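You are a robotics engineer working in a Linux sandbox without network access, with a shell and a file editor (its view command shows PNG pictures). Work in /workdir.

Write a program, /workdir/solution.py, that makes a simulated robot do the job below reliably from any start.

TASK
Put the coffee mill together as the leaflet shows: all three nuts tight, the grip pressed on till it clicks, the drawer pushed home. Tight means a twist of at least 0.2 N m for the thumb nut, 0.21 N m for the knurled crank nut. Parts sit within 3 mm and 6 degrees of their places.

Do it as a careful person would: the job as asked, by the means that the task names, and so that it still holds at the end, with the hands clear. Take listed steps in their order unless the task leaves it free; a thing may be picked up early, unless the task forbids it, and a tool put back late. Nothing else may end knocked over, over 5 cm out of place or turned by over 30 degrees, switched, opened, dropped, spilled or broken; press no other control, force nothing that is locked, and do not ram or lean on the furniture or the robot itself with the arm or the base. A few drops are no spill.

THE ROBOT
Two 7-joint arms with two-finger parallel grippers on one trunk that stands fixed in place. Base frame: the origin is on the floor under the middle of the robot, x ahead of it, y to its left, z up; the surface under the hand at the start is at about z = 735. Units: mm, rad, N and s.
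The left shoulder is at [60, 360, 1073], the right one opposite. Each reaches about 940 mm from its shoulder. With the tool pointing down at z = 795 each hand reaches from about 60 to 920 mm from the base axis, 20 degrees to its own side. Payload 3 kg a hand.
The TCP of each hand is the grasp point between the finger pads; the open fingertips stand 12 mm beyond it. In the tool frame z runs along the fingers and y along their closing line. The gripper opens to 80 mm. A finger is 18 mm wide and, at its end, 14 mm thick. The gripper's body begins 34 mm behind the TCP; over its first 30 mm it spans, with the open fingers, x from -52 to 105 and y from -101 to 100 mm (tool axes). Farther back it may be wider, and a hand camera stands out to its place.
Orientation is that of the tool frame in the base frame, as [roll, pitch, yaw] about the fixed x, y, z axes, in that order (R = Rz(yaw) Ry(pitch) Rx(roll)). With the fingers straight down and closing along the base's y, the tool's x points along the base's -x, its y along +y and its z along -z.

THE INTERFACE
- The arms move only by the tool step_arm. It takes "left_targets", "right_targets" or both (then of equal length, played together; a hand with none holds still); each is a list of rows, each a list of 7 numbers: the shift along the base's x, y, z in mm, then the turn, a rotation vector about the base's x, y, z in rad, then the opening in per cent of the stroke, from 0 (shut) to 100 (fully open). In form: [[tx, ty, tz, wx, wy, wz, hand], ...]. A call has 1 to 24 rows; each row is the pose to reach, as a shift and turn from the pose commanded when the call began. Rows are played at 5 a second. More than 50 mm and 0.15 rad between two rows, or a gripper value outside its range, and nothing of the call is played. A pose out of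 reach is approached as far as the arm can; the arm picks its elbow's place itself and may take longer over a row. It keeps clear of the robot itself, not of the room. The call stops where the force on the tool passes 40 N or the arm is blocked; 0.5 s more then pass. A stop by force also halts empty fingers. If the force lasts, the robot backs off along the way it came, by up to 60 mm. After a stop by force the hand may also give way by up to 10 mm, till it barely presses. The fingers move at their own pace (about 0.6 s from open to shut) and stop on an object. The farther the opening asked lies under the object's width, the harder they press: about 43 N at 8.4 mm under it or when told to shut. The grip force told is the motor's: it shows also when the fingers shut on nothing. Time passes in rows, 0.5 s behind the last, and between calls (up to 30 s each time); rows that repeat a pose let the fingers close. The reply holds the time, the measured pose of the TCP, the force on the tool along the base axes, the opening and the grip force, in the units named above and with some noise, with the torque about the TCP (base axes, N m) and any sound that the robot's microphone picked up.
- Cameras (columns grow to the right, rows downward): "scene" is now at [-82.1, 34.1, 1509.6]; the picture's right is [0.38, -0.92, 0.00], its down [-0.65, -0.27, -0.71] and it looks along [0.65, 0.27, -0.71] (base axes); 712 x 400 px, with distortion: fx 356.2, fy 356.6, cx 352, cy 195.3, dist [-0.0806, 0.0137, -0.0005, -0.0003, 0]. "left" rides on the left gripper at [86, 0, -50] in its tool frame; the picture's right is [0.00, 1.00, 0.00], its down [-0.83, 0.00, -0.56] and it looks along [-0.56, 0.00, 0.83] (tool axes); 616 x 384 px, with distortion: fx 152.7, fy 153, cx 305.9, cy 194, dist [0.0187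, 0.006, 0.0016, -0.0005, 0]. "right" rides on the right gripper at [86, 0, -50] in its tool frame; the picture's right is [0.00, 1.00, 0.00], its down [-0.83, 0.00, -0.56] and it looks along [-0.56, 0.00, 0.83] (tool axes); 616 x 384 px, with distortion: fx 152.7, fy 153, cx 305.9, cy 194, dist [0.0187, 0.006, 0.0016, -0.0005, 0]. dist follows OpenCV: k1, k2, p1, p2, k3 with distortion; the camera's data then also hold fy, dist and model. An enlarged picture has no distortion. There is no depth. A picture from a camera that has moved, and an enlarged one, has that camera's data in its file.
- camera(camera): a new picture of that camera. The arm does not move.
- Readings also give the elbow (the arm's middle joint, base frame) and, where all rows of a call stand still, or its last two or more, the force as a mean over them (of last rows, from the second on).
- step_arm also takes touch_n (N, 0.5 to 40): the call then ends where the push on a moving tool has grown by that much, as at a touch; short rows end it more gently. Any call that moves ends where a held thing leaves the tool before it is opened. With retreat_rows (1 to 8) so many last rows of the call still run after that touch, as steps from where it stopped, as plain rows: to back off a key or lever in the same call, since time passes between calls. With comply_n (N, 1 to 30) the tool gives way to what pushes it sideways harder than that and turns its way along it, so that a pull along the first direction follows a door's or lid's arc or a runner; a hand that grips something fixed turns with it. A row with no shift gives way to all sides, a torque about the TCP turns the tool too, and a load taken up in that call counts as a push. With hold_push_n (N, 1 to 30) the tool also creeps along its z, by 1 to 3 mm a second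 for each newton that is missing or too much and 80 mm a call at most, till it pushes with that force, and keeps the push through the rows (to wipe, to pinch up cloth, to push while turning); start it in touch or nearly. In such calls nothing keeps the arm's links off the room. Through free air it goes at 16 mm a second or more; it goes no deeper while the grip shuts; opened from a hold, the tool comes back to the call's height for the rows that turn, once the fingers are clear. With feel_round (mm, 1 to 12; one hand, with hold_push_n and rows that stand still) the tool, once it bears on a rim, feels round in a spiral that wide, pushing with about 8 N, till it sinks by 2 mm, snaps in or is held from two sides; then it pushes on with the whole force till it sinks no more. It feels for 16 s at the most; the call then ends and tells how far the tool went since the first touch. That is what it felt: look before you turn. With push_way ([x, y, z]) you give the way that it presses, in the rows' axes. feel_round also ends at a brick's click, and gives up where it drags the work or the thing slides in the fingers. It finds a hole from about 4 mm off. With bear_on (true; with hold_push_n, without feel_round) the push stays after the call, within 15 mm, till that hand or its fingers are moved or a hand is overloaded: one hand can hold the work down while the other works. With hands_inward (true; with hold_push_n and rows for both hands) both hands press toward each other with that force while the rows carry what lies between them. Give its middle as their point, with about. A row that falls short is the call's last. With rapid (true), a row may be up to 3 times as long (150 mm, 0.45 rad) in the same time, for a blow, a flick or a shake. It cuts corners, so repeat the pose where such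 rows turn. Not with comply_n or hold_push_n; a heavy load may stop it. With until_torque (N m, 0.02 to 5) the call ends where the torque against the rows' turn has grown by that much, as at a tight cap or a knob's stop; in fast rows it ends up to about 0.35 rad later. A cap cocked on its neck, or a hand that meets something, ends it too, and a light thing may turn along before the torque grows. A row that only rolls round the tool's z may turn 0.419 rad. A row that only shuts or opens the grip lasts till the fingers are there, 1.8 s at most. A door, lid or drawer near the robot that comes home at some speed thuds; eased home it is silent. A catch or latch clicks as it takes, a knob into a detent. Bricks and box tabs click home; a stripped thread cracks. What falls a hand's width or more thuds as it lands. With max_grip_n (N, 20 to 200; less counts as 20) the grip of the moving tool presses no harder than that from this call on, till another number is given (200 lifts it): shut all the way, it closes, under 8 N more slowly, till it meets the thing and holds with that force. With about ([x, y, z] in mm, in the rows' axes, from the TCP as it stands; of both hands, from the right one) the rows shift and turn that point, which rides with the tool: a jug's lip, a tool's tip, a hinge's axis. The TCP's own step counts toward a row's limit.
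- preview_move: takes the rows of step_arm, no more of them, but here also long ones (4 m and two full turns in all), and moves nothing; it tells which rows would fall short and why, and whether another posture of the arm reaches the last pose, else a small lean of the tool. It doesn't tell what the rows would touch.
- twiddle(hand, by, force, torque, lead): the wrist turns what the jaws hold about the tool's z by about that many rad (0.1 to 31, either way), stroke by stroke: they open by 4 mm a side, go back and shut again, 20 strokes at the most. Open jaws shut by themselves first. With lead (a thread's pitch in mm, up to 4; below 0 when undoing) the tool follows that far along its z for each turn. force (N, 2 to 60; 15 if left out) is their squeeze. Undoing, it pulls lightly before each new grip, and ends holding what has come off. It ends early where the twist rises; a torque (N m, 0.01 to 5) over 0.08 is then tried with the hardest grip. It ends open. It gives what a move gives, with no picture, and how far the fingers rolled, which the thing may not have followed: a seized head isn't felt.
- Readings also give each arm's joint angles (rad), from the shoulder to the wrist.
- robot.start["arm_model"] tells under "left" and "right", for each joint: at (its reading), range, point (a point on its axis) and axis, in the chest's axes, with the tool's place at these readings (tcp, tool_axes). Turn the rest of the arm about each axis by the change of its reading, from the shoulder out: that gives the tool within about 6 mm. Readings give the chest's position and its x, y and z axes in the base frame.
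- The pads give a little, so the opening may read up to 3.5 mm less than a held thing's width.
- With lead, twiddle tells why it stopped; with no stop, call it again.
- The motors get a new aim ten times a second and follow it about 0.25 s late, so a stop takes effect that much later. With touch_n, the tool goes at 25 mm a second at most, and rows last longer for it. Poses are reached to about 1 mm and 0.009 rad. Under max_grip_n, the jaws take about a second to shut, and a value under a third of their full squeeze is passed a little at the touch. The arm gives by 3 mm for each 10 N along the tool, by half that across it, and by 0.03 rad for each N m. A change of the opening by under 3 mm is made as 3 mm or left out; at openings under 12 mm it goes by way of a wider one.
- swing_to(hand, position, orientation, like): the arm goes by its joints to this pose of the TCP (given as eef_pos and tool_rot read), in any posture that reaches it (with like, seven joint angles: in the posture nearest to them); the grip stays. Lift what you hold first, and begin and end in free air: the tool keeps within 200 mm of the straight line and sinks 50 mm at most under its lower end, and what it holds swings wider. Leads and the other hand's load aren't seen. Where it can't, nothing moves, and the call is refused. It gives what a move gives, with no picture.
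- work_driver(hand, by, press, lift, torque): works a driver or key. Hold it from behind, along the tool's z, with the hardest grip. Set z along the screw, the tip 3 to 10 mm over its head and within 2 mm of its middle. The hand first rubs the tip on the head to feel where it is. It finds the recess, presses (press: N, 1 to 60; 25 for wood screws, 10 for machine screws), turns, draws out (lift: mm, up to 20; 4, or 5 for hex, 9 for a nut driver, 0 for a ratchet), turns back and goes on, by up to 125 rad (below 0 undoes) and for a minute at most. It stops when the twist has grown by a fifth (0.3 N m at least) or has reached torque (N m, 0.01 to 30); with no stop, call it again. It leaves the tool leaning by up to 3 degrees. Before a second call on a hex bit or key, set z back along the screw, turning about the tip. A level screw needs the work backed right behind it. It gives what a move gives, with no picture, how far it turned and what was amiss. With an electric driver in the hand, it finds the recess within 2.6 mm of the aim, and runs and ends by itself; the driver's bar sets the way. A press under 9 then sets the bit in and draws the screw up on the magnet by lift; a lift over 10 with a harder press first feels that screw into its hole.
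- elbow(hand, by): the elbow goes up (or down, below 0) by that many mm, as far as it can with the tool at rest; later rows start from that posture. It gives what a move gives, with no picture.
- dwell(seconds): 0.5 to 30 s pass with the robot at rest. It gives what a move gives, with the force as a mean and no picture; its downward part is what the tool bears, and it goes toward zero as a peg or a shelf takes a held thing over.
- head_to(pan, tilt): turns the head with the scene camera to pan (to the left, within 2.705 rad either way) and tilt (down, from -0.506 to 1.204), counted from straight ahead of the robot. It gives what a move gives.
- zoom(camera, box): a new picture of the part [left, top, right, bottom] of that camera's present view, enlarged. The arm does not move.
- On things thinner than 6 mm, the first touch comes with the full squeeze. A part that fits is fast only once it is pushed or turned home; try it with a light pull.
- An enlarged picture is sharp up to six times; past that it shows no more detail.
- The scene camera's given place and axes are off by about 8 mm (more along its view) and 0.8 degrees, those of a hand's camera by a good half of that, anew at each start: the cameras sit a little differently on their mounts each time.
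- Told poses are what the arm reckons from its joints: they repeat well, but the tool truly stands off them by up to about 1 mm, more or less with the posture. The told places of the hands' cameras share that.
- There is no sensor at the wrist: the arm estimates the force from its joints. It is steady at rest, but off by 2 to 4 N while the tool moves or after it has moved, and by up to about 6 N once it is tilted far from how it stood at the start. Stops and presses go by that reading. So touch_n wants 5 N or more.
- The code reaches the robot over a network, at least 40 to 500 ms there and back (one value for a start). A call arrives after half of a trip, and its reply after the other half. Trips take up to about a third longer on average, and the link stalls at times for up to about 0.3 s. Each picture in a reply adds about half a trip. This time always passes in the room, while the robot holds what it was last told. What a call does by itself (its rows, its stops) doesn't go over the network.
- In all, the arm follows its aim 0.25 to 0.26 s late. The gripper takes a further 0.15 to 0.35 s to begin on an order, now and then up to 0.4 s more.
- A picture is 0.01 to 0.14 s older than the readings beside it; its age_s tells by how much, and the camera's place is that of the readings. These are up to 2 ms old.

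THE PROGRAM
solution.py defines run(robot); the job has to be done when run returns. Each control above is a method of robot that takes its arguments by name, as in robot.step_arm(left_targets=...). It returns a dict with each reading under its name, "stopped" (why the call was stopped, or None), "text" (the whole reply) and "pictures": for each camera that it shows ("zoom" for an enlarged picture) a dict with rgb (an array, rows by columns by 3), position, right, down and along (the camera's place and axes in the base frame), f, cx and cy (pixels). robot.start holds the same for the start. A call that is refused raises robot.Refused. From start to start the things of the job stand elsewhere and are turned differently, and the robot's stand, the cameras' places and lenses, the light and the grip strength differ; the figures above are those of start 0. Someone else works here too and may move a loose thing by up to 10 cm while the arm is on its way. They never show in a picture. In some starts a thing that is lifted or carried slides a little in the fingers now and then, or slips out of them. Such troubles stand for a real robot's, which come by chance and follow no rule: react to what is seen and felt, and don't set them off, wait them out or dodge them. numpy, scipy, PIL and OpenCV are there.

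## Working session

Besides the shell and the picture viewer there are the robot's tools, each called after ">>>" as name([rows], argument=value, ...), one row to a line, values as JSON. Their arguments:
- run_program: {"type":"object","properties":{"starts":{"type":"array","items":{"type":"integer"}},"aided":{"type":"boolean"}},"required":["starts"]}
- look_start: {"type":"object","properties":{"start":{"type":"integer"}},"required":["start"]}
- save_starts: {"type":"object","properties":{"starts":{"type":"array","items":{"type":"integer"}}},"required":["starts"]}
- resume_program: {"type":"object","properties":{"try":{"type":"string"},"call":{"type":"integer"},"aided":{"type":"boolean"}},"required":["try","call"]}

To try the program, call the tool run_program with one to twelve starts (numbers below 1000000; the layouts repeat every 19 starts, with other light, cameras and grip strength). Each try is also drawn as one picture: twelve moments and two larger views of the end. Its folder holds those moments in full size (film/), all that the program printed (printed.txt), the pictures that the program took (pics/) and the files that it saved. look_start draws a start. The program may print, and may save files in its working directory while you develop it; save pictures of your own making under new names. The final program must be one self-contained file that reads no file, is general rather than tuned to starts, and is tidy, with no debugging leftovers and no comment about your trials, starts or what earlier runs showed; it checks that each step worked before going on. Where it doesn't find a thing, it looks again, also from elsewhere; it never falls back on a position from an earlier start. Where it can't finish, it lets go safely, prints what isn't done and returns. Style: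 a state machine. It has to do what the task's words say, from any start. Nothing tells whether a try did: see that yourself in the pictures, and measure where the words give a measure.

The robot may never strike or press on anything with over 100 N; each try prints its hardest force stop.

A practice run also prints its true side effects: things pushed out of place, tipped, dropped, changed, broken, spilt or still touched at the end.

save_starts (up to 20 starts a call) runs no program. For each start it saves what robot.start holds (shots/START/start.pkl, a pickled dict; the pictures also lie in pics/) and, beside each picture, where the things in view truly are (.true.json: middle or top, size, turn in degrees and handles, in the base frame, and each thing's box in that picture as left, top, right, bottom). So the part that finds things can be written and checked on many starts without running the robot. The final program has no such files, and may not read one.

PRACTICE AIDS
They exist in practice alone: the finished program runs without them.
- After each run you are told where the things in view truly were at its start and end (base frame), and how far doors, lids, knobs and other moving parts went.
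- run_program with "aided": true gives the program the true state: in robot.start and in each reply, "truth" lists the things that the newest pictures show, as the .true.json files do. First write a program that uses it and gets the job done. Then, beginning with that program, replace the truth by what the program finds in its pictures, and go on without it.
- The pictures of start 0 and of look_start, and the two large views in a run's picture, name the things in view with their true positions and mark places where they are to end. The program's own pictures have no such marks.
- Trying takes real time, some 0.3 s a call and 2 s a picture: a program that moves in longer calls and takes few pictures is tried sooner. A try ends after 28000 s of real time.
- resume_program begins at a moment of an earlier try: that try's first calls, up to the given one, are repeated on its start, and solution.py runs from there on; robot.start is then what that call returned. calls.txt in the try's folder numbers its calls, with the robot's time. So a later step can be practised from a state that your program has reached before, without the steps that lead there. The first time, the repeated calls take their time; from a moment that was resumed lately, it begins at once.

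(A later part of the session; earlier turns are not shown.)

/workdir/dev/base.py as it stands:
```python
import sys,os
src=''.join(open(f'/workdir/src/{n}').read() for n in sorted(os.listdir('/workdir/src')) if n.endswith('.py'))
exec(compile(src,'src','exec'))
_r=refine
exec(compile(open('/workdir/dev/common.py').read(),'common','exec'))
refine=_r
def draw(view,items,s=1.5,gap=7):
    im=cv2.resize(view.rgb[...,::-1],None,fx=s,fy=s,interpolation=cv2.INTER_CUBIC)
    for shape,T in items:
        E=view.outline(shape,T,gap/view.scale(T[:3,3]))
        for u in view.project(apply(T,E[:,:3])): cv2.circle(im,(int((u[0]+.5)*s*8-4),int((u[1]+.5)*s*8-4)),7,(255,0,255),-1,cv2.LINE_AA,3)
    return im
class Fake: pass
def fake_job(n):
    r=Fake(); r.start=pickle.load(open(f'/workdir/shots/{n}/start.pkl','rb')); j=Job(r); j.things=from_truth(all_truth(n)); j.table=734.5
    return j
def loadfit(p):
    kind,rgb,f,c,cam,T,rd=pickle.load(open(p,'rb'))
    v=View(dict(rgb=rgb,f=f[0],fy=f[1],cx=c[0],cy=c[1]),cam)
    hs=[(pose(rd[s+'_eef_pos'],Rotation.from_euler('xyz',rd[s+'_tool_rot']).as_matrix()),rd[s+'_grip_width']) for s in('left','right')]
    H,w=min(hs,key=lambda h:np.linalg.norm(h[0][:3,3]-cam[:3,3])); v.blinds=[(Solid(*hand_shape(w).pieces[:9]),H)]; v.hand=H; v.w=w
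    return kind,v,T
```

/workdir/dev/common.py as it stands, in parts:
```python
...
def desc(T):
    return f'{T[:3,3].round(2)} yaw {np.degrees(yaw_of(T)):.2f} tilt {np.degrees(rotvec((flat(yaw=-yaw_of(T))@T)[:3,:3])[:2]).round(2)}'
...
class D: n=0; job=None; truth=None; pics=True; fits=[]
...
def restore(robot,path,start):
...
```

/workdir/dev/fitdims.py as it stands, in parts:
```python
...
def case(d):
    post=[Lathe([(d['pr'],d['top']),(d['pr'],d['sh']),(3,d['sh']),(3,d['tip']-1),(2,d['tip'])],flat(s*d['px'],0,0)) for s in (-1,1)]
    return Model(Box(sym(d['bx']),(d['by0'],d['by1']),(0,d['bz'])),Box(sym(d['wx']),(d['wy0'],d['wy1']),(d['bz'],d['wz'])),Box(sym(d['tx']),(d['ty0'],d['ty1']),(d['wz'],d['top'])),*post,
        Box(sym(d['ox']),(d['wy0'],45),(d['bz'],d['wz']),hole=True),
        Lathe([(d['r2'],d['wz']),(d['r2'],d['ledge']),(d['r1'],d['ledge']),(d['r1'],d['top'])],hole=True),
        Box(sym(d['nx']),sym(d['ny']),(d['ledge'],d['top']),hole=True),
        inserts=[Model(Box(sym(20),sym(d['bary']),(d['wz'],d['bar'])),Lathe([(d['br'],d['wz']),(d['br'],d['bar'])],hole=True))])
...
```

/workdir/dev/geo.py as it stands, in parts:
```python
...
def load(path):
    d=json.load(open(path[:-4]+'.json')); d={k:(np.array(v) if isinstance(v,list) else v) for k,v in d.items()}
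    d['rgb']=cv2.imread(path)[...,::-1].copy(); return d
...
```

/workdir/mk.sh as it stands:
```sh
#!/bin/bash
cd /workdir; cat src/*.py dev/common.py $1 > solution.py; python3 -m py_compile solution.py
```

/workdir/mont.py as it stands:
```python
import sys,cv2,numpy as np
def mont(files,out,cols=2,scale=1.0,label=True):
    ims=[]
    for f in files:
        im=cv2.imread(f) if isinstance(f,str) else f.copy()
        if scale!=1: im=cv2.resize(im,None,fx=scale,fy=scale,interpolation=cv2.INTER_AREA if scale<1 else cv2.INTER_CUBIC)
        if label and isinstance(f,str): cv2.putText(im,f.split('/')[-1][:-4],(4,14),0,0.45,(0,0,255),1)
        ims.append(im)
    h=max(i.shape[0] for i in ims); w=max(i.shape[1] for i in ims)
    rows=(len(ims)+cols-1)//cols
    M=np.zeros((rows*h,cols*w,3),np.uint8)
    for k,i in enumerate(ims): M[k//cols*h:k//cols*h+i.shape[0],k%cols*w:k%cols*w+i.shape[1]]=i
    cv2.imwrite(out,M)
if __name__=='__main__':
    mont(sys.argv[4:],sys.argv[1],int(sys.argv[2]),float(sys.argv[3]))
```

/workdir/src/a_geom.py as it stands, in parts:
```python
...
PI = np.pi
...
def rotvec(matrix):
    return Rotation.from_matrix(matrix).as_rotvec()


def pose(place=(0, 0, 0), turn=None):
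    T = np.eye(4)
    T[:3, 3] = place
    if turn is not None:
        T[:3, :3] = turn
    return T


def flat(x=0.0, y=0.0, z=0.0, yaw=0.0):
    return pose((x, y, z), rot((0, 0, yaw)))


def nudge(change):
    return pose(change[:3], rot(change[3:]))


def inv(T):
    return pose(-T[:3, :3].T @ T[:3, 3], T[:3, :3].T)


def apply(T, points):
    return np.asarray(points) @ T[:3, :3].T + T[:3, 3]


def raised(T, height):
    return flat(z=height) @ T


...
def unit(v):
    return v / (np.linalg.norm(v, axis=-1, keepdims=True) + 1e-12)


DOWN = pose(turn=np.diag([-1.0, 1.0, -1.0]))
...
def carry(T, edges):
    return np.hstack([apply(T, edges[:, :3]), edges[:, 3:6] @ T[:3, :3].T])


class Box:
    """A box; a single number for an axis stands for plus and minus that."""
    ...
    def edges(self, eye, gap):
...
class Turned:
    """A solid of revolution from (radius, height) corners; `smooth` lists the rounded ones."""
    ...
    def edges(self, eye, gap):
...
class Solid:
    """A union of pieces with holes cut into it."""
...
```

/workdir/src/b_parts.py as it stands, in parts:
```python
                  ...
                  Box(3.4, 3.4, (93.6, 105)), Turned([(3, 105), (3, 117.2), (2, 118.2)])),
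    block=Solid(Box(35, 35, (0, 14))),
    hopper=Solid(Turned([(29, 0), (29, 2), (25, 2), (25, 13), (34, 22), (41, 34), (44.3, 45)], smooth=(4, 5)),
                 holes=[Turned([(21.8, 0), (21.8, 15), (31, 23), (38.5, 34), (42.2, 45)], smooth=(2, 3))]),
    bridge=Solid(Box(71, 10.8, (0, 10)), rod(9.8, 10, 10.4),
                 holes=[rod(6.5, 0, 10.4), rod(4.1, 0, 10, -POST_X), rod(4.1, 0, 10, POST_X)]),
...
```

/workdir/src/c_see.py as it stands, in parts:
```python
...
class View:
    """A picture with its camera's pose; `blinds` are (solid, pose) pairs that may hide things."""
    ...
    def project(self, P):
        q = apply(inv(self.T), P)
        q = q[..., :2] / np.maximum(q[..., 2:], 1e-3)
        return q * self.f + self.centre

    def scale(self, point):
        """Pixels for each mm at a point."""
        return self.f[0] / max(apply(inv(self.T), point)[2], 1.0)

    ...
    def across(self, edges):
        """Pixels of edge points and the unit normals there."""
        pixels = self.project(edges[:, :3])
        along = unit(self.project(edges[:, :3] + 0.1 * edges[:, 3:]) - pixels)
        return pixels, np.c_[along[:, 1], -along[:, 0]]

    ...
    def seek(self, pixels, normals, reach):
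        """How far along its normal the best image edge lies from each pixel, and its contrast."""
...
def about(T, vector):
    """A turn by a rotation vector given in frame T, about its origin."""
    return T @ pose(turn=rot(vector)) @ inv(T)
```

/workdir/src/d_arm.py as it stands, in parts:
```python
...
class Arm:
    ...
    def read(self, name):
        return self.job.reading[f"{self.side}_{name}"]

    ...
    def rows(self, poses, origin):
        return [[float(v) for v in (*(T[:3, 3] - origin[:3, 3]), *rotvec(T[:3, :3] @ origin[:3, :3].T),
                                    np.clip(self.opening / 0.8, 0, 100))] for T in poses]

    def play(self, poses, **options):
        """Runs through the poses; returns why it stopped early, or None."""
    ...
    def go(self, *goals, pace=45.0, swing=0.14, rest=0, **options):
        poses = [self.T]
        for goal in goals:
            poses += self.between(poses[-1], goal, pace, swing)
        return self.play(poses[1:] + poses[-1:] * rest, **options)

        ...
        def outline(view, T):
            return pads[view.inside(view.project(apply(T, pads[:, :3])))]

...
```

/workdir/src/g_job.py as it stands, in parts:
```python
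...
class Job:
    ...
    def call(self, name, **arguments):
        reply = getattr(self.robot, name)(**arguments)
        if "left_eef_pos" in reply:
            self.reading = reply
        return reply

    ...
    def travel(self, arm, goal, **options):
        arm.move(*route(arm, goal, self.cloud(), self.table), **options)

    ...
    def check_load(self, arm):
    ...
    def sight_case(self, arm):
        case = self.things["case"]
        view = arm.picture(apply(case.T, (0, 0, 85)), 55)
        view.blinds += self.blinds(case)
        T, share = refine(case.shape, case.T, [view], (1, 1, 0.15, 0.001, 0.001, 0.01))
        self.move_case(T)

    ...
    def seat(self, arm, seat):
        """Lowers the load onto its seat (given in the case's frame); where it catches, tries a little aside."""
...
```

```bash
cd /workdir && cut -c1-200 runs/010_start2/printed.txt | sed 's/the force on the tool changed.*/touch/' | head -70
```

```text
ring 4.378270893098522 [ 0.  0. 29.] yaw -45.00 tilt [0. 0.] [625.94 311.05 800.39] yaw 16.62 tilt [-0.    0.24]
   [12] fit ring [459.28 699.69 734.99] yaw 72.15 tilt [-0.02 -0.01] share 0.80 | moved [-0.53  0.58  0.49] yaw 1.15 tilt [-0.02 -0.01]
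   [14] fit ring [459.41 699.48 734.78] yaw 72.23 tilt [0.03 0.03] share 0.88 | moved [-0.16 -0.18 -0.21] yaw 0.08 tilt [0.05 0.03]
   [14] fit ring [459.56 699.67 734.64] yaw 72.05 tilt [-0.01  0.01] share 0.77 | moved [ 0.23 -0.09 -0.14] yaw -0.19 tilt [-0.04 -0.02]
   [18] fit ring [459.59 699.67 734.65] yaw 72.15 tilt [0.05 0.04] share 0.91 | moved [ 0.01 -0.02  0.  ] yaw 0.10 tilt [0.06 0.03]
   [18] fit ring [459.42 699.59 734.76] yaw 72.02 tilt [0.11 0.08] share 0.89 | moved [-0.12  0.13  0.11] yaw -0.12 tilt [0.06 0.04]
   [20] fit ring [459.68 699.64 765.3 ] yaw 72.16 tilt [0.05 0.13] share 0.84 | moved [ 0.13 -0.18 -0.06] yaw 0.14 tilt [-0.14 -0.03]
[20] picked t 27.7 [459.3 699.5 793.9] yaw 27.31 tilt [-0.03 -0.17] F [-0.7  1.6  0.7] M [-0.05, -0.01, -0.22] w 41.6 41.3
held [-0.3   0.34 28.65] yaw -44.84 tilt [-0.04 -0.35]
=== checkpoint 20 ring picked
   [22] fit ring [625.21 311.25 819.62] yaw 16.51 tilt [0.02 0.42] share 0.86 | moved [ 0.06 -0.07 -0.03] yaw -0.04 tilt [-0.04 -0.02]
   [23] fit case [625.8  311.05 734.29] yaw -163.21 tilt [-0.   -0.24] share 0.81 | moved [-0.15 -0.04 -0.11] yaw 0.17 tilt [-0.  0.]
   ! 28 step_arm ["stopped in row 6 (left hand): touch
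   [29] fit ring [626.3  310.54 813.93] yaw 16.61 tilt [-0.23 -0.2 ] share 0.87 | moved [ 0.17 -0.16 -0.03] yaw 0.11 tilt [-0.3  -0.32]
   left 13.56 aim [0. 0. 0.] [0. 0. 0.] [-0.05 -0.6  13.56] yaw -0.18 tilt [ 0.   -0.16]
   ! 35 step_arm ["stopped in row 6 (left hand): touch
   [36] fit ring [627.01 310.84 813.86] yaw 16.54 tilt [-0.23  0.06] share 0.80 | moved [ 0.15 -0.14  0.01] yaw -0.01 tilt [-0.38 -0.39]
   left 13.46 aim [0. 0. 0.] [ 0.7  -0.38  0.  ] [ 0.74 -0.54 13.46] yaw -0.12 tilt [0.08 0.17]
   ! 42 step_arm ["stopped in row 13 (left hand): touch
   [43] fit ring [626.49 312.04 801.29] yaw 16.64 tilt [0.27 0.11] share 0.95 | moved [-0.16  0.19  0.14] yaw 0.03 tilt [0.08 0.04]
   left 0.76 aim [0. 0. 0.] [0.68 0.42 0.  ] [0.95 0.44 0.76] yaw -0.06 tilt [ 0.13 -0.2 ]
[43] seated t 51.0 [626.5 312.  829.7] yaw -28.11 tilt [ 0.03 -0.23] F [-0.1  0.5  0.4] M [0.05, -0.05, -0.14] w 41.6 40.9
[45] clear t 54.9 [626.5 311.4 934.9] yaw -27.99 tilt [ 0.03 -0.23] F [ 1.7  0.5 -0.3] M [0.17, 0.2, -0.04] w 50.4 0.1
   [46] fit ring [626.71 311.82 801.14] yaw 16.47 tilt [0.1  0.02] share 0.96 | moved [-0.14  0.04  0.09] yaw -0.26 tilt [-0.03 -0.01]
in case [-0.81 -0.48 66.86] yaw 179.68 tilt [ 0.1  -0.22] [([627.0, 312.0, 814.0], 16.0, 0)] [([626.0, 311.0, 808.0], -163.0, 0)]
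=== checkpoint 46 ring done
spindle 0.0006250524400258398 [ 0.  0. 90.] yaw 45.00 tilt [0. 0.] [626.05 311.12 796.29] yaw -73.21 tilt [-0.24  0.  ]
   [48] fit spindle [653.81 554.64 748.45] yaw -87.05 tilt [-0.02 -0.01] share 0.86 | moved [ 0.36 -0.2  -0.05] yaw 1.95 tilt [-0.02 -0.01]
   [50] fit spindle [654.17 554.65 748.45] yaw -85.55 tilt [-0.02  0.02] share 0.86 | moved [0.01 0.36 0.  ] yaw 1.50 tilt [0.   0.03]
   [50] fit spindle [653.97 554.73 748.57] yaw -85.42 tilt [-0.03  0.03] share 0.83 | moved [-0.1  -0.19  0.12] yaw 0.13 tilt [-0.01  0.01]
   [54] fit spindle [653.54 554.16 748.57] yaw -85.59 tilt [-0.17  0.01] share 0.92 | moved [ 0.54 -0.48 -0.  ] yaw -0.18 tilt [-0.14 -0.03]
   [54] fit spindle [653.24 554.4  748.4 ] yaw -85.58 tilt [-0.98  0.82] share 0.91 | moved [-0.27 -0.28 -0.17] yaw 0.01 tilt [-0.82  0.81]
   [56] fit spindle [653.63 554.27 778.15] yaw -85.55 tilt [-1.08  0.93] share 0.91 | moved [ 0.04  0.09 -0.15] yaw 0.03 tilt [-0.1   0.11]
[56] picked t 65.2 [653.8 554.5 868.3] yaw -40.37 tilt [-0.49  0.17] F [-0.6  0.1 -1.8] M [0.14, 0.02, -0.17] w 11.2 40.8
held [-0.45 -0.26 89.83] yaw 45.22 tilt [-0.38  0.05]
=== checkpoint 56 spindle picked
   [58] fit spindle [624.79 311.66 840.77] yaw -73.53 tilt [-1.32  1.39] share 0.93 | moved [-0.02 -0.03 -0.23] yaw 0.07 tilt [-0.22  0.2 ]
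   [59] fit case [625.62 311.47 734.22] yaw -163.30 tilt [-0.02 -0.23] share 0.89 | moved [ 0.06 -0.45 -0.06] yaw -0.10 tilt [-0.01  0.01]
   ! 65 step_arm ["stopped in row 10 (left hand): touch
   [66] fit spindle [625.38 311.75 796.17] yaw -73.05 tilt [-1.38  0.9 ] share 0.86 | moved [-0.24 -0.45  0.06] yaw 0.04 tilt [-0.36  0.2 ]
   left 0.11 aim [0. 0. 0.] [0. 0. 0.] [-0.08 -0.11  0.11] yaw 0.24 tilt [-0.34  0.07]
[66] seated t 79.1 [626.1 312.1 886.1] yaw -27.88 tilt [-0.61  0.11] F [-1.4  0.7 -0.7] M [0.09, 0.02, -0.12] w 11.2 41.3
[68] clear t 82.3 [626.1 312.3 935.3] yaw -27.88 tilt [-0.61  0.11] F [ 0.5  0.8 -0.1] M [-0.06, 0.17, -0.11] w 20.3 0.1
   [69] fit spindle [626.14 311.52 796.34] yaw -72.68 tilt [-0.21  0.16] share 0.88 | moved [0.17 0.38 0.01] yaw 0.39 tilt [0.36 0.06]
in case [-0.27  0.09 62.12] yaw 90.63 tilt [0.02 0.14] [([626.0, 312.0, 852.0], -76.0, 0)] [([626.0, 311.0, 808.0], -163.0, 0)]
=== checkpoint 69 spindle done
hopper 2.4460339192599214 [ -0.  -43.   43.5] yaw -175.86 tilt [-27.31 -15.89] [625.93 311.54 814.72] yaw 61.70 tilt [0.17 0.15]
   [71] fit hopper [609.15 743.19 735.98] yaw 162.91 tilt [0.18 0.07] share 0.72 | moved [ 1.16 -0.89  1.48] yaw -0.09 tilt [0.18 0.07]
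   [73] fit hopper [609.36 743.73 735.59] yaw 162.91 tilt [ 0.16 -0.03] share 0.68 | moved [-0.33  0.38 -0.4 ] yaw -0.00 tilt [-0.02 -0.1 ]
   [73] fit hopper [609.71 743.01 735.52] yaw 162.82 tilt [0.23 0.22] share 0.65 | moved [-0.55  0.59 -0.06] yaw -0.09 tilt [0.08 0.25]
   [80] fit hopper [609.26 743.47 735.52] yaw 162.82 tilt [0.36 0.13] share 0.18 | moved [ 0.57 -0.31 -0.  ] yaw 0.01 tilt [ 0.12 -0.08]
   [80] fit hopper [608.49 743.72 735.76] yaw 162.48 tilt [ 0.64 -0.52] share 0.19 | moved [ 0.81 -0.01  0.24] yaw -0.34 tilt [ 0.28 -0.66]
   [82] fit hopper [608.36 743.7  765.96] yaw 162.39 tilt [ 1.01 -0.71] share 0.18 | moved [0.35 0.04 0.28] yaw -0.09 tilt [ 0.36 -0.07]
   [82] fit hopper [604.01 748.35 769.35] yaw 155.46 tilt [  0.66 -15.28] share 0.36 | moved [-0.12 -0.58 -1.28] yaw -0.37 tilt [-0.92 -1.96]
[82] picked t 95.0 [622.5 784.5 808.9] yaw -12.97 tilt [-27.62 -15.51] F [ 0.8  0.8 -1.7] M [0.18, 0.09, 0.01] w 2.8 40.9
held [  8.87 -40.36  39.23] yaw -172.04 tilt [-29.32 -30.53]
=== checkpoint 82 hopper picked
   [84] fit hopper [625.91 310.61 921.53] yaw 61.60 tilt [ 0.2 -0.4] share 0.41 | moved [-0.14 -0.17 -0.25] yaw 0.03 tilt [-0.17 -0.42]
   [84] fit hopper [624.61 310.48 921.03] yaw 60.50 tilt [ 0.77 -1.61] share 0.41 | moved [0.02 0.15 0.68] yaw 0.24 tilt [0.41 0.91]
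   [85] fit case [625.57 310.78 734.26] yaw -163.72 tilt [-0.02 -0.19] share 0.91 | moved [0.25 0.65 0.04] yaw -0.42 tilt [0.   0.04]
   ! 92 step_arm ["stopped in row 18 (left hand): touch
   [93] fit hopper [627.84 311.7  833.97] yaw 60.69 tilt [0.7  0.08] share 0.31 | moved [ 0.57 -0.2   0.6 ] yaw 0.05 tilt [0.01 0.63]
   [93] fit hopper [628.8  315.89 830.14] yaw 58.08 tilt [ 0.22 -5.46] share 0.35 | moved [ 0.6  -0.65 -0.1 ] yaw 0.12 tilt [-0.58  0.16]
   left 15.08 aim [0. 0. 0.] [0. 0. 0.] [ 5.04 -0.09 15.08] yaw -2.86 tilt [-0.23 -4.94]
   ! 99 step_arm ["stopped in row 6 (left hand): touch
   [100] fit hopper [626.47 310.86 829.46] yaw 61.19 tilt [-0.07  0.07] share 0.36 | moved [-0.7  -0.5   0.36] yaw 0.26 tilt [-0.38  0.89]
   [100] fit hopper [629.05 309.32 833.57] yaw 64.99 tilt [-0.54  7.12] share 0.39 | moved [ 1.47 -1.2   0.12] yaw -0.02 tilt [-1.1   0.35]
   left 18.68 aim [-0.36 -0.48  0.  ] [0. 0. 0.] [-0.66 -3.55 18.68] yaw 4.06 tilt [-0.93  7.67]
   ! 106 step_arm ["stopped in row 7 (left hand): touch
   [107] fit hopper [626.46 311.78 831.91] yaw 60.78 tilt [ 0.45 -1.39] share 0.32 | moved [ 0.3  -0.3  -0.03] yaw -0.26 tilt [-0.28 -0.62]
```

```bash
cd /workdir/runs/010_start2; python3 ../../mont.py /tmp/m.png 3 1 o054*.jpg o066*.jpg o069*.jpg o071*.jpg o073*.jpg o080*.jpg o082*.jpg o085*.jpg o093*.jpg
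```

```text
(no output)
```

View /tmp/m.png

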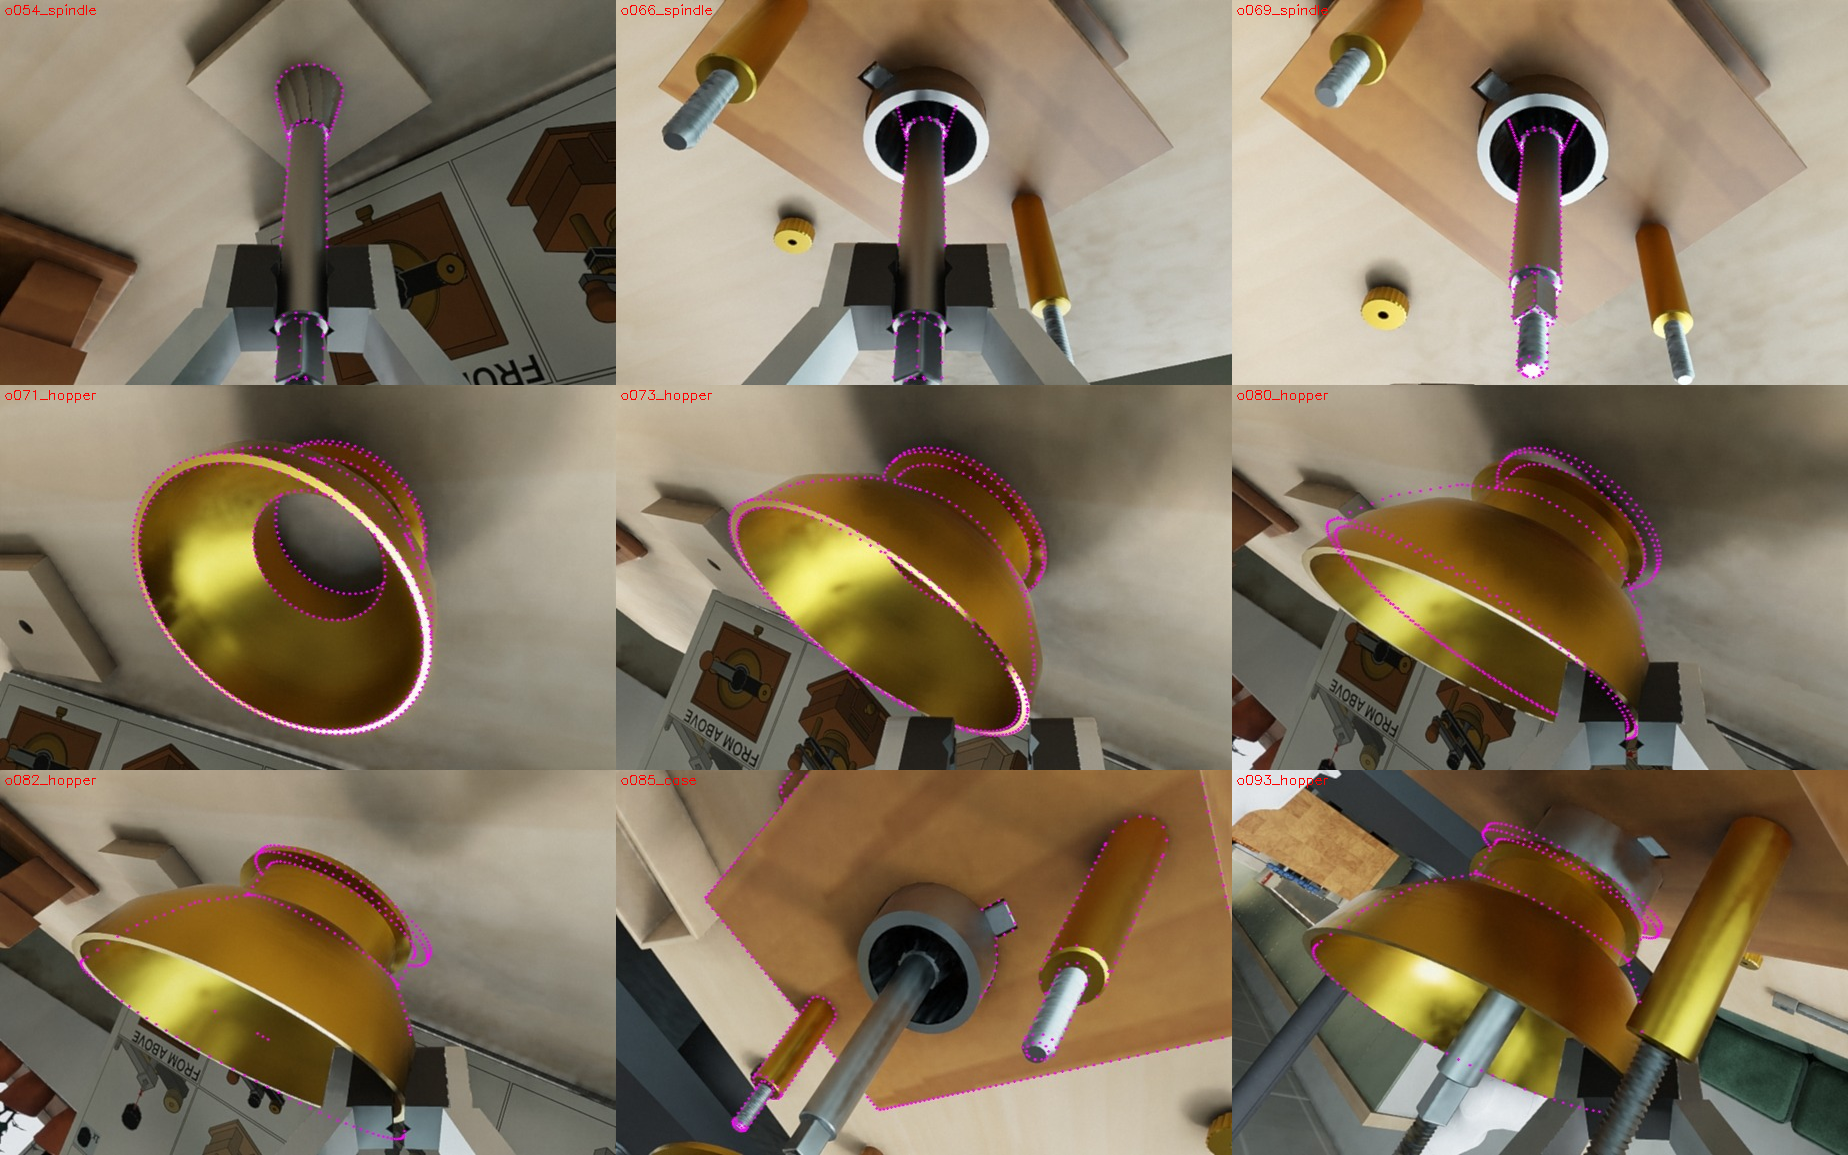

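```bash
cd /workdir && cat > dev/bundle.py <<'E'
exec(open('/workdir/dev/base.py').read())
from scipy.spatial import cKDTree
from scipy.optimize import least_squares
def bundle(make,p0,groups,sig=None,rounds=(8,5,3,2.5),camsig=0.25,verbose=True):
    """groups: list of (views,T,spread). returns params, poses"""
    names=list(p0); p=np.array([p0[k] for k in names],float); pstart=p.copy()
    sig=np.array([(sig or {}).get(k,2.0) for k in names])
    Ts=[g[1] for g in groups]; X=[np.zeros(6) for g in groups]
    for reach in rounds:
      for it in range(2):
        S=make(dict(zip(names,p))); Ss=[make(dict(zip(names,p+0.05*np.eye(len(p))[i]))) for i in range(len(p))]
        n=len(p)+6*len(groups); H=np.zeros((n,n)); g=np.zeros(n); shares=[]
        for gi,(views,T0,spread) in enumerate(groups):
            T=T0@nudge(X[gi])
            for v in views:
                gap=max(.5,4/v.scale(T[:3,3])); E=v.outline(S,T,gap)
                px,nm=v.across(carry(T,E)); off,con=v.seek(px,nm,reach)
                J=np.zeros((len(E),n)); eye=apply(inv(T),v.T[:3,3])
                for i,S2 in enumerate(Ss):
                    E2=S2.edges(eye,gap/2); k=cKDTree(np.c_[E2[:,:3],abs(E2[:,3:])*.5]).query(np.c_[E[:,:3],abs(E[:,3:])*.5])[1]
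                    p2,n2=v.across(carry(T,E2[k])); d=p2-px
                    E1=S.edges(eye,gap/2) if i==0 else E1
                    if i==0:
                        k1=cKDTree(np.c_[E1[:,:3],abs(E1[:,3:])*.5]).query(np.c_[E[:,:3],abs(E[:,3:])*.5])[1]; p1,n1=v.across(carry(T,E1[k1])); base=((p1-px)*unit(nm+n1*np.sign((n1*nm).sum(1))[:,None])).sum(1)
                    J[:,i]=np.clip(((d*unit(nm+n2*np.sign((n2*nm).sum(1))[:,None])).sum(1)-base)/.05,-2*v.scale(T[:3,3]),2*v.scale(T[:3,3]))
                for i,d in enumerate(np.diag([1e-2]*3+[1e-4]*3)):
                    J[:,len(p)+6*gi+i]=((v.project(apply(T0@nudge(X[gi]+d),E[:,:3]))-px)*nm).sum(1)/d.sum()
                w=con/(con+8)/(1+(off/max(.8,reach/2.5))**2)**2/4
                H+=J.T@(J*w[:,None]); g+=J.T@(w*off); shares.append(((abs(off)<1.2)&(con>4)).mean())
        pr=np.r_[sig,np.concatenate([np.array(g_[2],float) for g_ in groups])]**-2
        cur=np.r_[p-pstart,np.concatenate(X)]
        d=np.linalg.solve(H+np.diag(pr),g-pr*cur); p=p+d[:len(p)]
        X=[x+d[len(p)+6*i:len(p)+6*i+6] for i,x in enumerate(X)]
    sd=np.sqrt(np.diag(np.linalg.inv(H+np.diag(pr))))
    if verbose: print(' '.join(f'{k}={x:.2f}({s:.2f})' for k,x,s in zip(names,p,sd)),'\nshares',np.round(shares,2))
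    return dict(zip(names,p)),[g[1]@nudge(x) for g,x in zip(groups,X)]
def tile(ims,cols):
    ims=ims+[ims[0]*0]*(-len(ims)%cols)
    return np.vstack([np.hstack(ims[i:i+cols]) for i in range(0,len(ims),cols)])
E
cat > /tmp/t.py <<'E'
exec(open('/workdir/dev/bundle.py').read())
def make(p):
    return Solid(Turned([(p['fr'],0),(p['fr'],p['fz']),(p['nr'],p['fz']),(p['nr'],p['nz']),(p['r1'],24),(p['r2'],33),(p['R'],p['H'])],smooth=(4,5)),
        holes=[Turned([(p['b'],0),(p['b'],p['bz']),(p['r1']-3.5,24),(p['r2']-2.7,33),(p['Ri'],p['H'])],smooth=(2,3))])
p0=dict(fr=29,fz=2.5,nr=25,nz=14,r1=35,r2=41,R=44.3,H=45,b=21.8,bz=15,Ri=42.2)
R='/workdir/runs/010_start2/'
v1=loadfit(R+'f071_hopper.pkl'); v2=loadfit(R+'f073_hopper.pkl'); v3=loadfit(R+'f080_hopper.pkl'); v4=loadfit(R+'f082_hopper.pkl')
rgb,f,c,cam,T=pickle.load(open(f'/workdir/runs/006_start0/hop.pkl','rb')); v5=View(dict(rgb=rgb,f=f[0],fy=f[1],cx=c[0],cy=c[1]),cam)
T1=flat(610.5,743,734.5)
p,Ts=bundle(make,p0,[([v1[1],v2[1]],T1,(2,2,.3,.003,.003,.001)),([v5],flat(618,771,734.4),(1,1,.3,.003,.003,.001))],rounds=(12,8,5,3,2.5))
print([desc(T) for T in Ts]); S=make(p)
best=None
v=v3[1]; piv=v.hand@pose((0,0,6))
for ax in np.arange(-.2,.21,.05):
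  for az in(-.1,0,.1):
    T,q=refine(S,about(piv,(ax,0,az))@Ts[0],[v],(2,1,2,.1,.1,.1),pivot=piv,reaches=(12,8,5,3,2.5))
    if best is None or q>best[0]: best=(q,T,ax,az)
print(best[0],best[2:],desc(best[1]),'rot in hand',np.degrees(rotvec((inv(v.hand)@best[1]@inv(Ts[0])@v.hand)[:3,:3])))
T3=best[1]; T4=v4[1].hand@inv(v.hand)@T3
p,Ts=bundle(make,p,[([v1[1],v2[1]],Ts[0],(2,2,.3,.003,.003,.001)),([v5],Ts[1],(1,1,.3,.003,.003,.001)),([v3[1]],T3,(3,3,3,.1,.1,.001)),([v4[1]],T4,(3,3,3,.1,.1,.001))])
print([desc(T) for T in Ts]); S=make(p); print('hand in hopper',desc(inv(Ts[3])@v4[1].hand@DOWN), (inv(Ts[3])@v4[1].hand)[:3,:3])
cv2.imwrite('/tmp/m.png',tile([draw(v,[(S,T)],1.4) for v,T in((v1[1],Ts[0]),(v2[1],Ts[0]),(v5,Ts[1]),(v4[1],Ts[3]))],2))
E
python3 /tmp/t.py
```

```text
fr=29.37(0.07) fz=2.04(0.09) nr=24.97(0.11) nz=14.80(0.11) r1=37.22(0.11) r2=42.85(0.08) R=44.87(0.06) H=44.98(0.08) b=21.83(0.10) bz=15.39(0.16) Ri=42.96(0.06) 
shares [0.91 0.73 0.87]
['[609.99 742.54 735.02] yaw -0.00 tilt [0.04 0.13]', '[618.61 770.66 735.  ] yaw -0.00 tilt [-0.02  0.03]']
0.859504132231405 (np.float64(0.1499999999999999), 0) [609.23 738.37 739.97] yaw 0.19 tilt [-7.15  2.58] rot in hand [ 7.18  0.09 -2.47]
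fr=29.38(0.05) fz=2.00(0.07) nr=24.64(0.09) nz=14.57(0.09) r1=37.20(0.09) r2=42.84(0.07) R=44.82(0.05) H=44.89(0.07) b=21.70(0.09) bz=15.41(0.14) Ri=42.88(0.05) 
shares [0.92 0.65 0.87 0.89 0.93]
['[609.81 742.62 735.21] yaw -0.00 tilt [0.05 0.14]', '[618.36 770.66 735.17] yaw 0.00 tilt [-0.02  0.01]', '[609.14 738.49 740.08] yaw 0.20 tilt [-7.16  2.57]', '[609.39 738.41 769.99] yaw 0.21 tilt [-7.13  2.62]']
hand in hopper [11.36 40.82 44.89] yaw -14.44 tilt [-19.95 -16.53] [[-0.94  0.28  0.19]
 [ 0.19  0.9  -0.4 ]
 [-0.28 -0.34 -0.9 ]]
```

View /tmp/m.png

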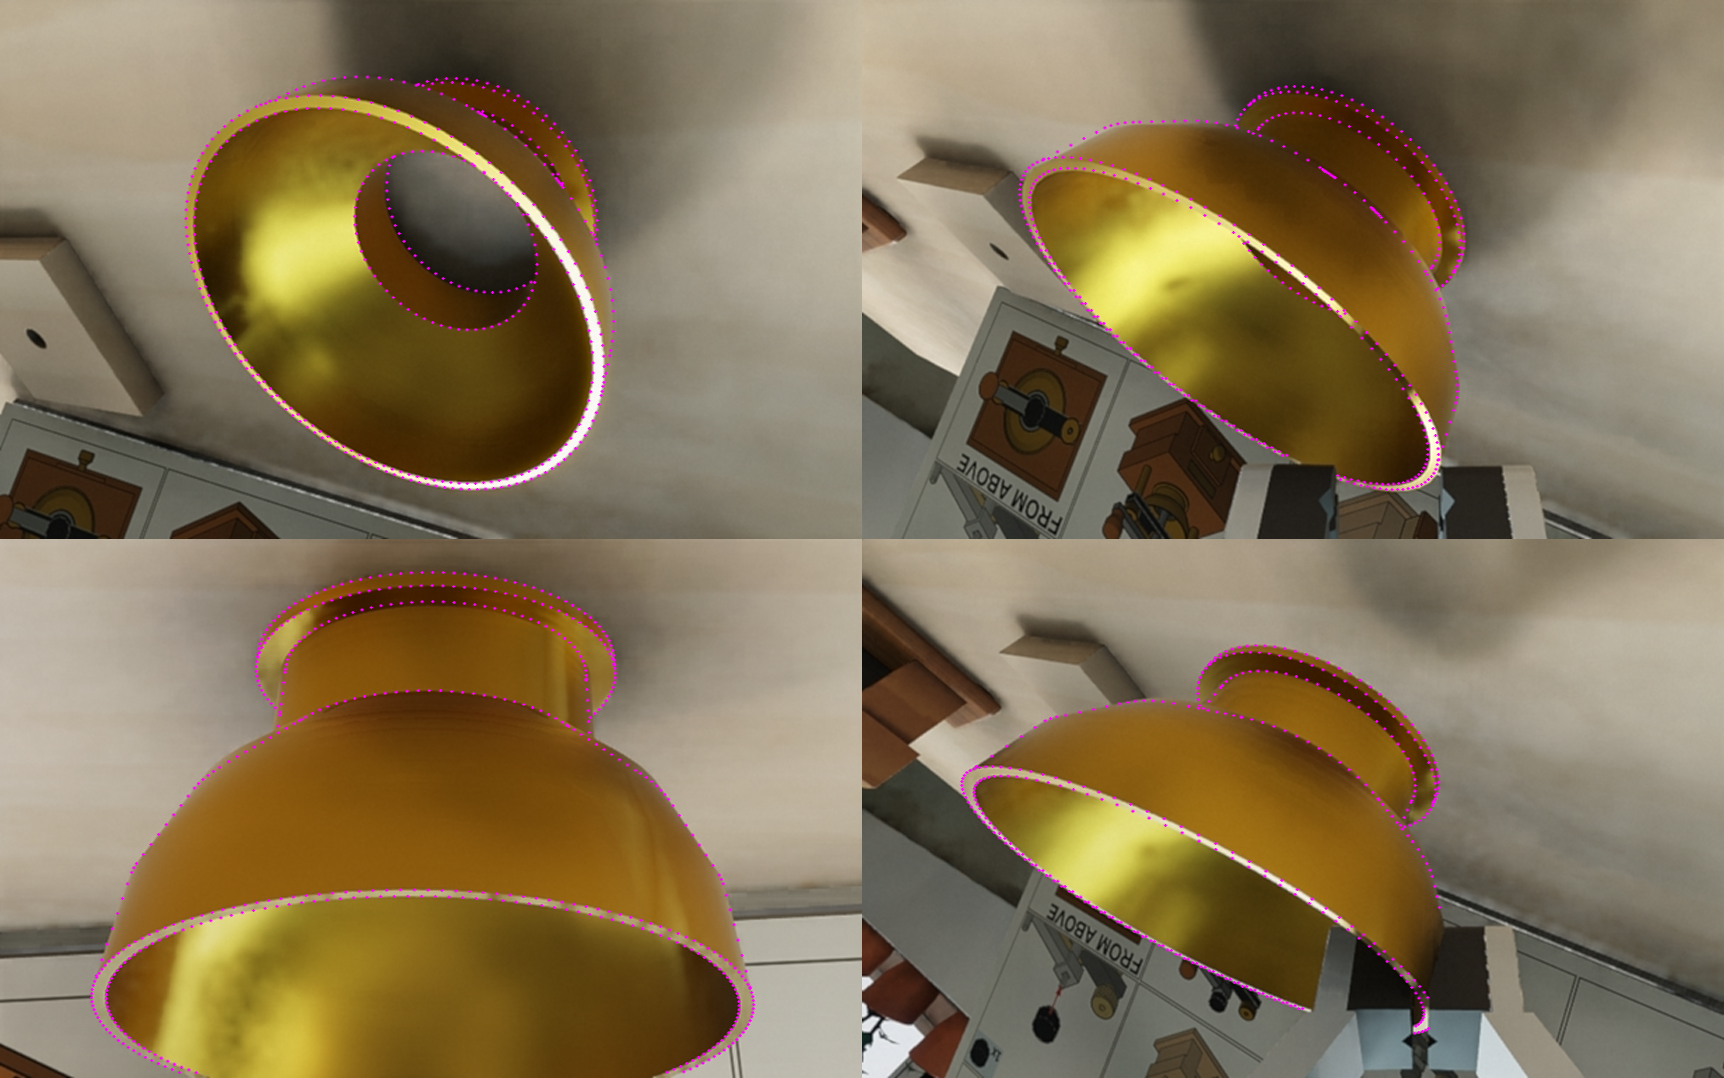

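```bash
cd /workdir && python3 - <<'E'
s=open('src/b_parts.py').read()
a=s.index("    hopper=Solid"); b=s.index("    bridge=Solid")
s=s[:a]+'''    hopper=Solid(Turned([(29.4, 0), (29.4, 2), (24.8, 2), (24.8, 14.7), (37.2, 24), (42.85, 33), (44.85, 45)], smooth=(4, 5)),
                 holes=[Turned([(21.8, 0), (21.8, 15.4), (33.7, 24), (40.1, 33), (42.9, 45)], smooth=(2, 3))]),
'''+s[b:]
s=s.replace("    block=Solid(","    leaflet=Solid(Box(215, 58, (0, 280))),\n    block=Solid(")
open('src/b_parts.py','w').write(s)
E
cat > dev/e7.py <<'E'
def run(robot):
    j=restore(robot,'008_start2/ck010.pkl',2); a,b=j.arms
    for G in (flat(600,300,960,-.5)@DOWN, flat(780,300,960,.8)@DOWN,flat(450,500,900,-1.5)@DOWN):
        a.go(G); cmd=[G.copy()]
        def step(*Ts,**k):
            j.call('step_arm',left_targets=a.rows(Ts,cmd[0]),**k); cmd[0]=Ts[-1]
        def err(tag): 
            e=a.T@inv(cmd[0]); print(f'{tag:14s}',(a.T-cmd[0])[:3,3],np.degrees(rotvec(e[:3,:3])),a.force)
        err('arrive'); step(G,G,G); err('rest')
        for d in((.5,0,0),(1,0,0),(1.5,0,0),(1,0,0),(.5,0,0),(0,0,0),(0,.5,0),(0,1,0),(0,1.5,0),(0,1,0),(0,.5,0),(0,0,0)):
            step(pose(d)@G); err(str(d))
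        for z in(-5,-10,-15):
            step(*[raised(G,z+k) for k in(4,3,2,1,0)]); err(f'down {z}')
        step(G);err('up')
        for _ in range(2):
            step(*[pose((r*np.cos(k*PI/2),r*np.sin(k*PI/2),0))@G for k,r in enumerate(np.linspace(2,0,10))]); err('dither')
            step(*[raised(G,-k) for k in range(1,8)]); err('down 7')
            step(G)
E
./mk.sh dev/e7.py
```

```text
(no output)
```

>>> resume_program(try="008_start2", call=10)

```text
start 2: the program ran to its end; ended at 106 s after 72 calls; force stops 0; side effects: none; picture: runs/011_start2/film.png
truly, at the start (base frame, mm): coffee mill case middle [626.0, 311.0, 808.0], turned -163.0 degrees; ring burr middle [459.0, 700.0, 748.0], turned 71.0 degrees; burr spindle middle [654.0, 555.0, 804.0], turned -89.0 degrees; brass mill hopper middle [611.0, 743.0, 757.0], turned 163.0 degrees; bearing bridge middle [479.0, 548.0, 740.0], turned 78.0 degrees; mill crank middle [637.0, -55.0, 748.0], turned -12.0 degrees; wooden mill drawer middle [436.0, 376.0, 754.0], turned 177.0 degrees; thumb nut middle [584.0, 64.0, 742.0], turned 51.0 degrees; thumb nut middle [718.0, 156.0, 742.0], turned -121.0 degrees; knurled crank nut middle [396.0, 183.0, 745.0], turned 21.0 degrees; crank grip middle [458.0, 85.0, 752.0], turned -107.0 degrees; table up button middle [345.0, -10.0, 692.0], slid to -0.0 (shut 0.0, open 2.0); table down button middle [345.0, -53.0, 692.0], slid to -0.0 (shut 0.0, open 2.0); spindle block middle [654.0, 555.0, 742.0], turned -89.0 degrees
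truly, at the end (base frame, mm): coffee mill case middle [626.0, 311.0, 808.0], turned -163.0 degrees; ring burr middle [459.0, 700.0, 748.0], turned 71.0 degrees; burr spindle middle [654.0, 555.0, 804.0], turned -89.0 degrees; brass mill hopper middle [611.0, 743.0, 757.0], turned 163.0 degrees; bearing bridge middle [479.0, 548.0, 740.0], turned 78.0 degrees; mill crank middle [637.0, -55.0, 748.0], turned -12.0 degrees; wooden mill drawer middle [436.0, 376.0, 754.0], turned 177.0 degrees; thumb nut middle [584.0, 64.0, 742.0], turned 51.0 degrees; thumb nut middle [718.0, 156.0, 742.0], turned -121.0 degrees; knurled crank nut middle [396.0, 183.0, 745.0], turned 21.0 degrees; crank grip middle [458.0, 85.0, 752.0], turned -107.0 degrees; spindle block middle [654.0, 555.0, 742.0], turned -89.0 degrees; sit-stand table top middle [696.0, 395.0, 688.0], slid to -0.0 (shut 0.0, open 400.0); coffee mill leaflet middle [826.0, 669.0, 868.0], turned -97.0 degrees
truly, parts that move: table up button slides from 0 (shut) to 2 (open) mm: -0 at the start, -0 to -0 on the way, -0 at the end; table down button slides from 0 (shut) to 2 (open) mm: -0 at the start, -0 to -0 on the way, -0 at the end; sit-stand table top slides from 0 (shut) to 400 (open) mm: -0 at the start, -0 to -0 on the way, -0 at the end
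 -0.02] [ 0.9 -0.7  0.3]
(0, 0.5, 0)    [-0.4  0.   0.3] [ 0.18  0.11 -0.02] [0.2 0.  1. ]
(0, 1, 0)      [-0.4 -0.6  0.3] [ 0.18  0.11 -0.02] [0.3 0.  1.1]
(0, 1.5, 0)    [0.4 0.2 0. ] [ 0.18  0.11 -0.02] [-0.9 -0.3 -0.7]
(0, 1, 0)      [-0.4 -0.7  0.2] [ 0.18  0.11 -0.02] [-2.   1.1  0.2]
(0, 0.5, 0)    [-0.5 -0.1  0. ] [ 0.18  0.11 -0.02] [-2.2  1.   0.3]
(0, 0, 0)      [-0.3 -0.7  0.1] [ 0.18  0.11 -0.02] [ 1.   0.4 -0.6]
down -5        [-0.2 -0.6 -0.2] [ 0.18  0.11 -0.02] [ 0.9 -0.2 -0.4]
down -10       [-0.2 -0.2  0. ] [ 0.18  0.11 -0.02] [-1.1  0.  -0.6]
down -15       [-0.2  0.   0.1] [ 0.18  0.11 -0.02] [-1.3  0.9  0.4]
up             [-0.4  0.1 -0.1] [ 0.18  0.11 -0.02] [ 0.4  2.1 -0.4]
dither         [-0.5 -0.3 -0.2] [ 0.18  0.11 -0.02] [ 1.  -0.6 -0.1]
down 7         [-0.1 -0.4  0.1] [ 0.18  0.11 -0.02] [-1.3  0.5  0.7]
dither         [-0.3 -0.7  0.1] [ 0.18  0.11 -0.02] [-0.5  1.7  0. ]
down 7         [-0.3 -0.5  0.5] [ 0.18  0.11 -0.02] [-0.9  0.4  1.8]
arrive         [ 0.6  0.6 -0.2] [-0.28 -0.11 -0.03] [ 1.4  0.5 -1.5]
rest           [ 0.6  0.4 -0.4] [-0.18  0.08  0.14] [ 1.2  0.2 -1. ]
(0.5, 0, 0)    [ 0.1  0.5 -0.4] [-0.18  0.08  0.25] [ 1.1  0.  -1.1]
(1, 0, 0)      [-0.4  0.5 -0.4] [-0.18  0.08  0.25] [ 1.1  0.  -1.1]
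(1.5, 0, 0)    [-0.1  0.7 -0.4] [-0.18  0.08  0.14] [ 1.3  0.1 -0.6]
(1, 0, 0)      [ 0.5  0.7 -0.2] [-0.18  0.08  0.14] [ 1.2  0.1 -0.6]
(0.5, 0, 0)    [ 0.1  0.6 -0.2] [-0.17  0.01  0.14] [ 1.2 -1.7  0.2]
(0, 0, 0)      [ 0.6  0.6 -0.3] [-0.18  0.08  0.14] [ 1.1 -1.7  0.1]
(0, 0.5, 0)    [ 0.5  0.8 -0.2] [-0.18  0.08  0.25] [-1.5 -0.2 -0.3]
(0, 1, 0)      [ 0.5  0.3 -0.3] [-0.18  0.08  0.14] [-1.5 -0.3 -0.3]
(0, 1.5, 0)    [ 0.   0.9 -0.2] [-0.18  0.08  0.25] [-0.8  0.7 -0.4]
(0, 1, 0)      [ 0.3  0.4 -0.2] [-0.18  0.08  0.14] [-0.1  0.1 -1.2]
(0, 0.5, 0)    [ 0.3  0.9 -0.1] [-0.18  0.08  0.14] [-0.1  0.1 -1.2]
(0, 0, 0)      [ 0.5  0.5 -0.3] [-0.18  0.08  0.14] [-0.2  0.7 -1.9]
down -5        [-0.1  0.  -0.4] [-0.18  0.08  0.14] [-0.5  1.2 -1.9]
down -10       [ 0.   0.1 -0.1] [-0.18  0.08  0.14] [ 0.3 -1.  -0.4]
down -15       [ 0.2  0.1 -0.3] [-0.18  0.08  0.14] [-0.7  0.5  0.6]
up             [ 0.4 -0.1 -0.9] [-0.18  0.08  0.14] [ 0.4 -1.2 -0.9]
dither         [-0.3  0.6 -0.8] [-0.18  0.08  0.14] [ 0.2  1.1 -1.7]
down 7         [-0.1  0.5 -0.3] [-0.18  0.08  0.14] [ 0.8 -0.7  0.6]
dither         [-0.1  0.8 -0.7] [-0.18  0.08  0.14] [ 0.9  1.2 -0.7]
down 7         [ 0.1  0.4 -0.7] [-0.18  0.08  0.14] [ 0.3 -0.4 -1.7]
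```

```bash
cd /workdir && cat > dev/e8.py <<'E'
def run(robot):
    j=restore(robot,'010_start2/ck020.pkl',2); a,b=j.arms; D.pics=False
    th=a.load; case=j.things['case']; seat=flat(z=66,yaw=PI)
    j.travel(a,raised(case.T@seat@inv(th.held),20)); j.check_load(a); j.sight_case(a)
    def where(): return inv(case.T@seat)@a.T@th.held
    for e in [(0,0),(0,0),(0,0),(.9,0),(-.9,0),(0,.9),(0,-.9),(1.4,0),(-1.4,0),(0,1.4),(0,-1.4),(0,0)]:
        goal=case.T@seat@pose((*e,0))@inv(th.held)
        a.go(raised(goal,18))
        a.go(raised(goal,-2.5),pace=1.6,touch_n=6); w=where(); s=f'aim {e} first {w[:3,3]}'
        if w[2,3]>2:
            h=(a.T-goal)[2,3]
            a.play([pose((r*np.cos(k*PI/4),r*np.sin(k*PI/4),h-1.2))@goal for k,r in enumerate([0,.6]+[1.1]*9+[.6,0])])
            s+=f' wig {where()[:3,3]}'
            a.go(raised(goal,-2.5),pace=1.6,touch_n=6); s+=f' then {where()[:3,3]}'
        j.check_load(a); print('>>',s,desc(where()),'held',desc(inv(th.held)@DOWN))
        a.go(raised(a.T,20-where()[2,3]),pace=6); j.check_load(a); j.sight_case(a)
E
./mk.sh dev/e8.py
```

```text
(no output)
```

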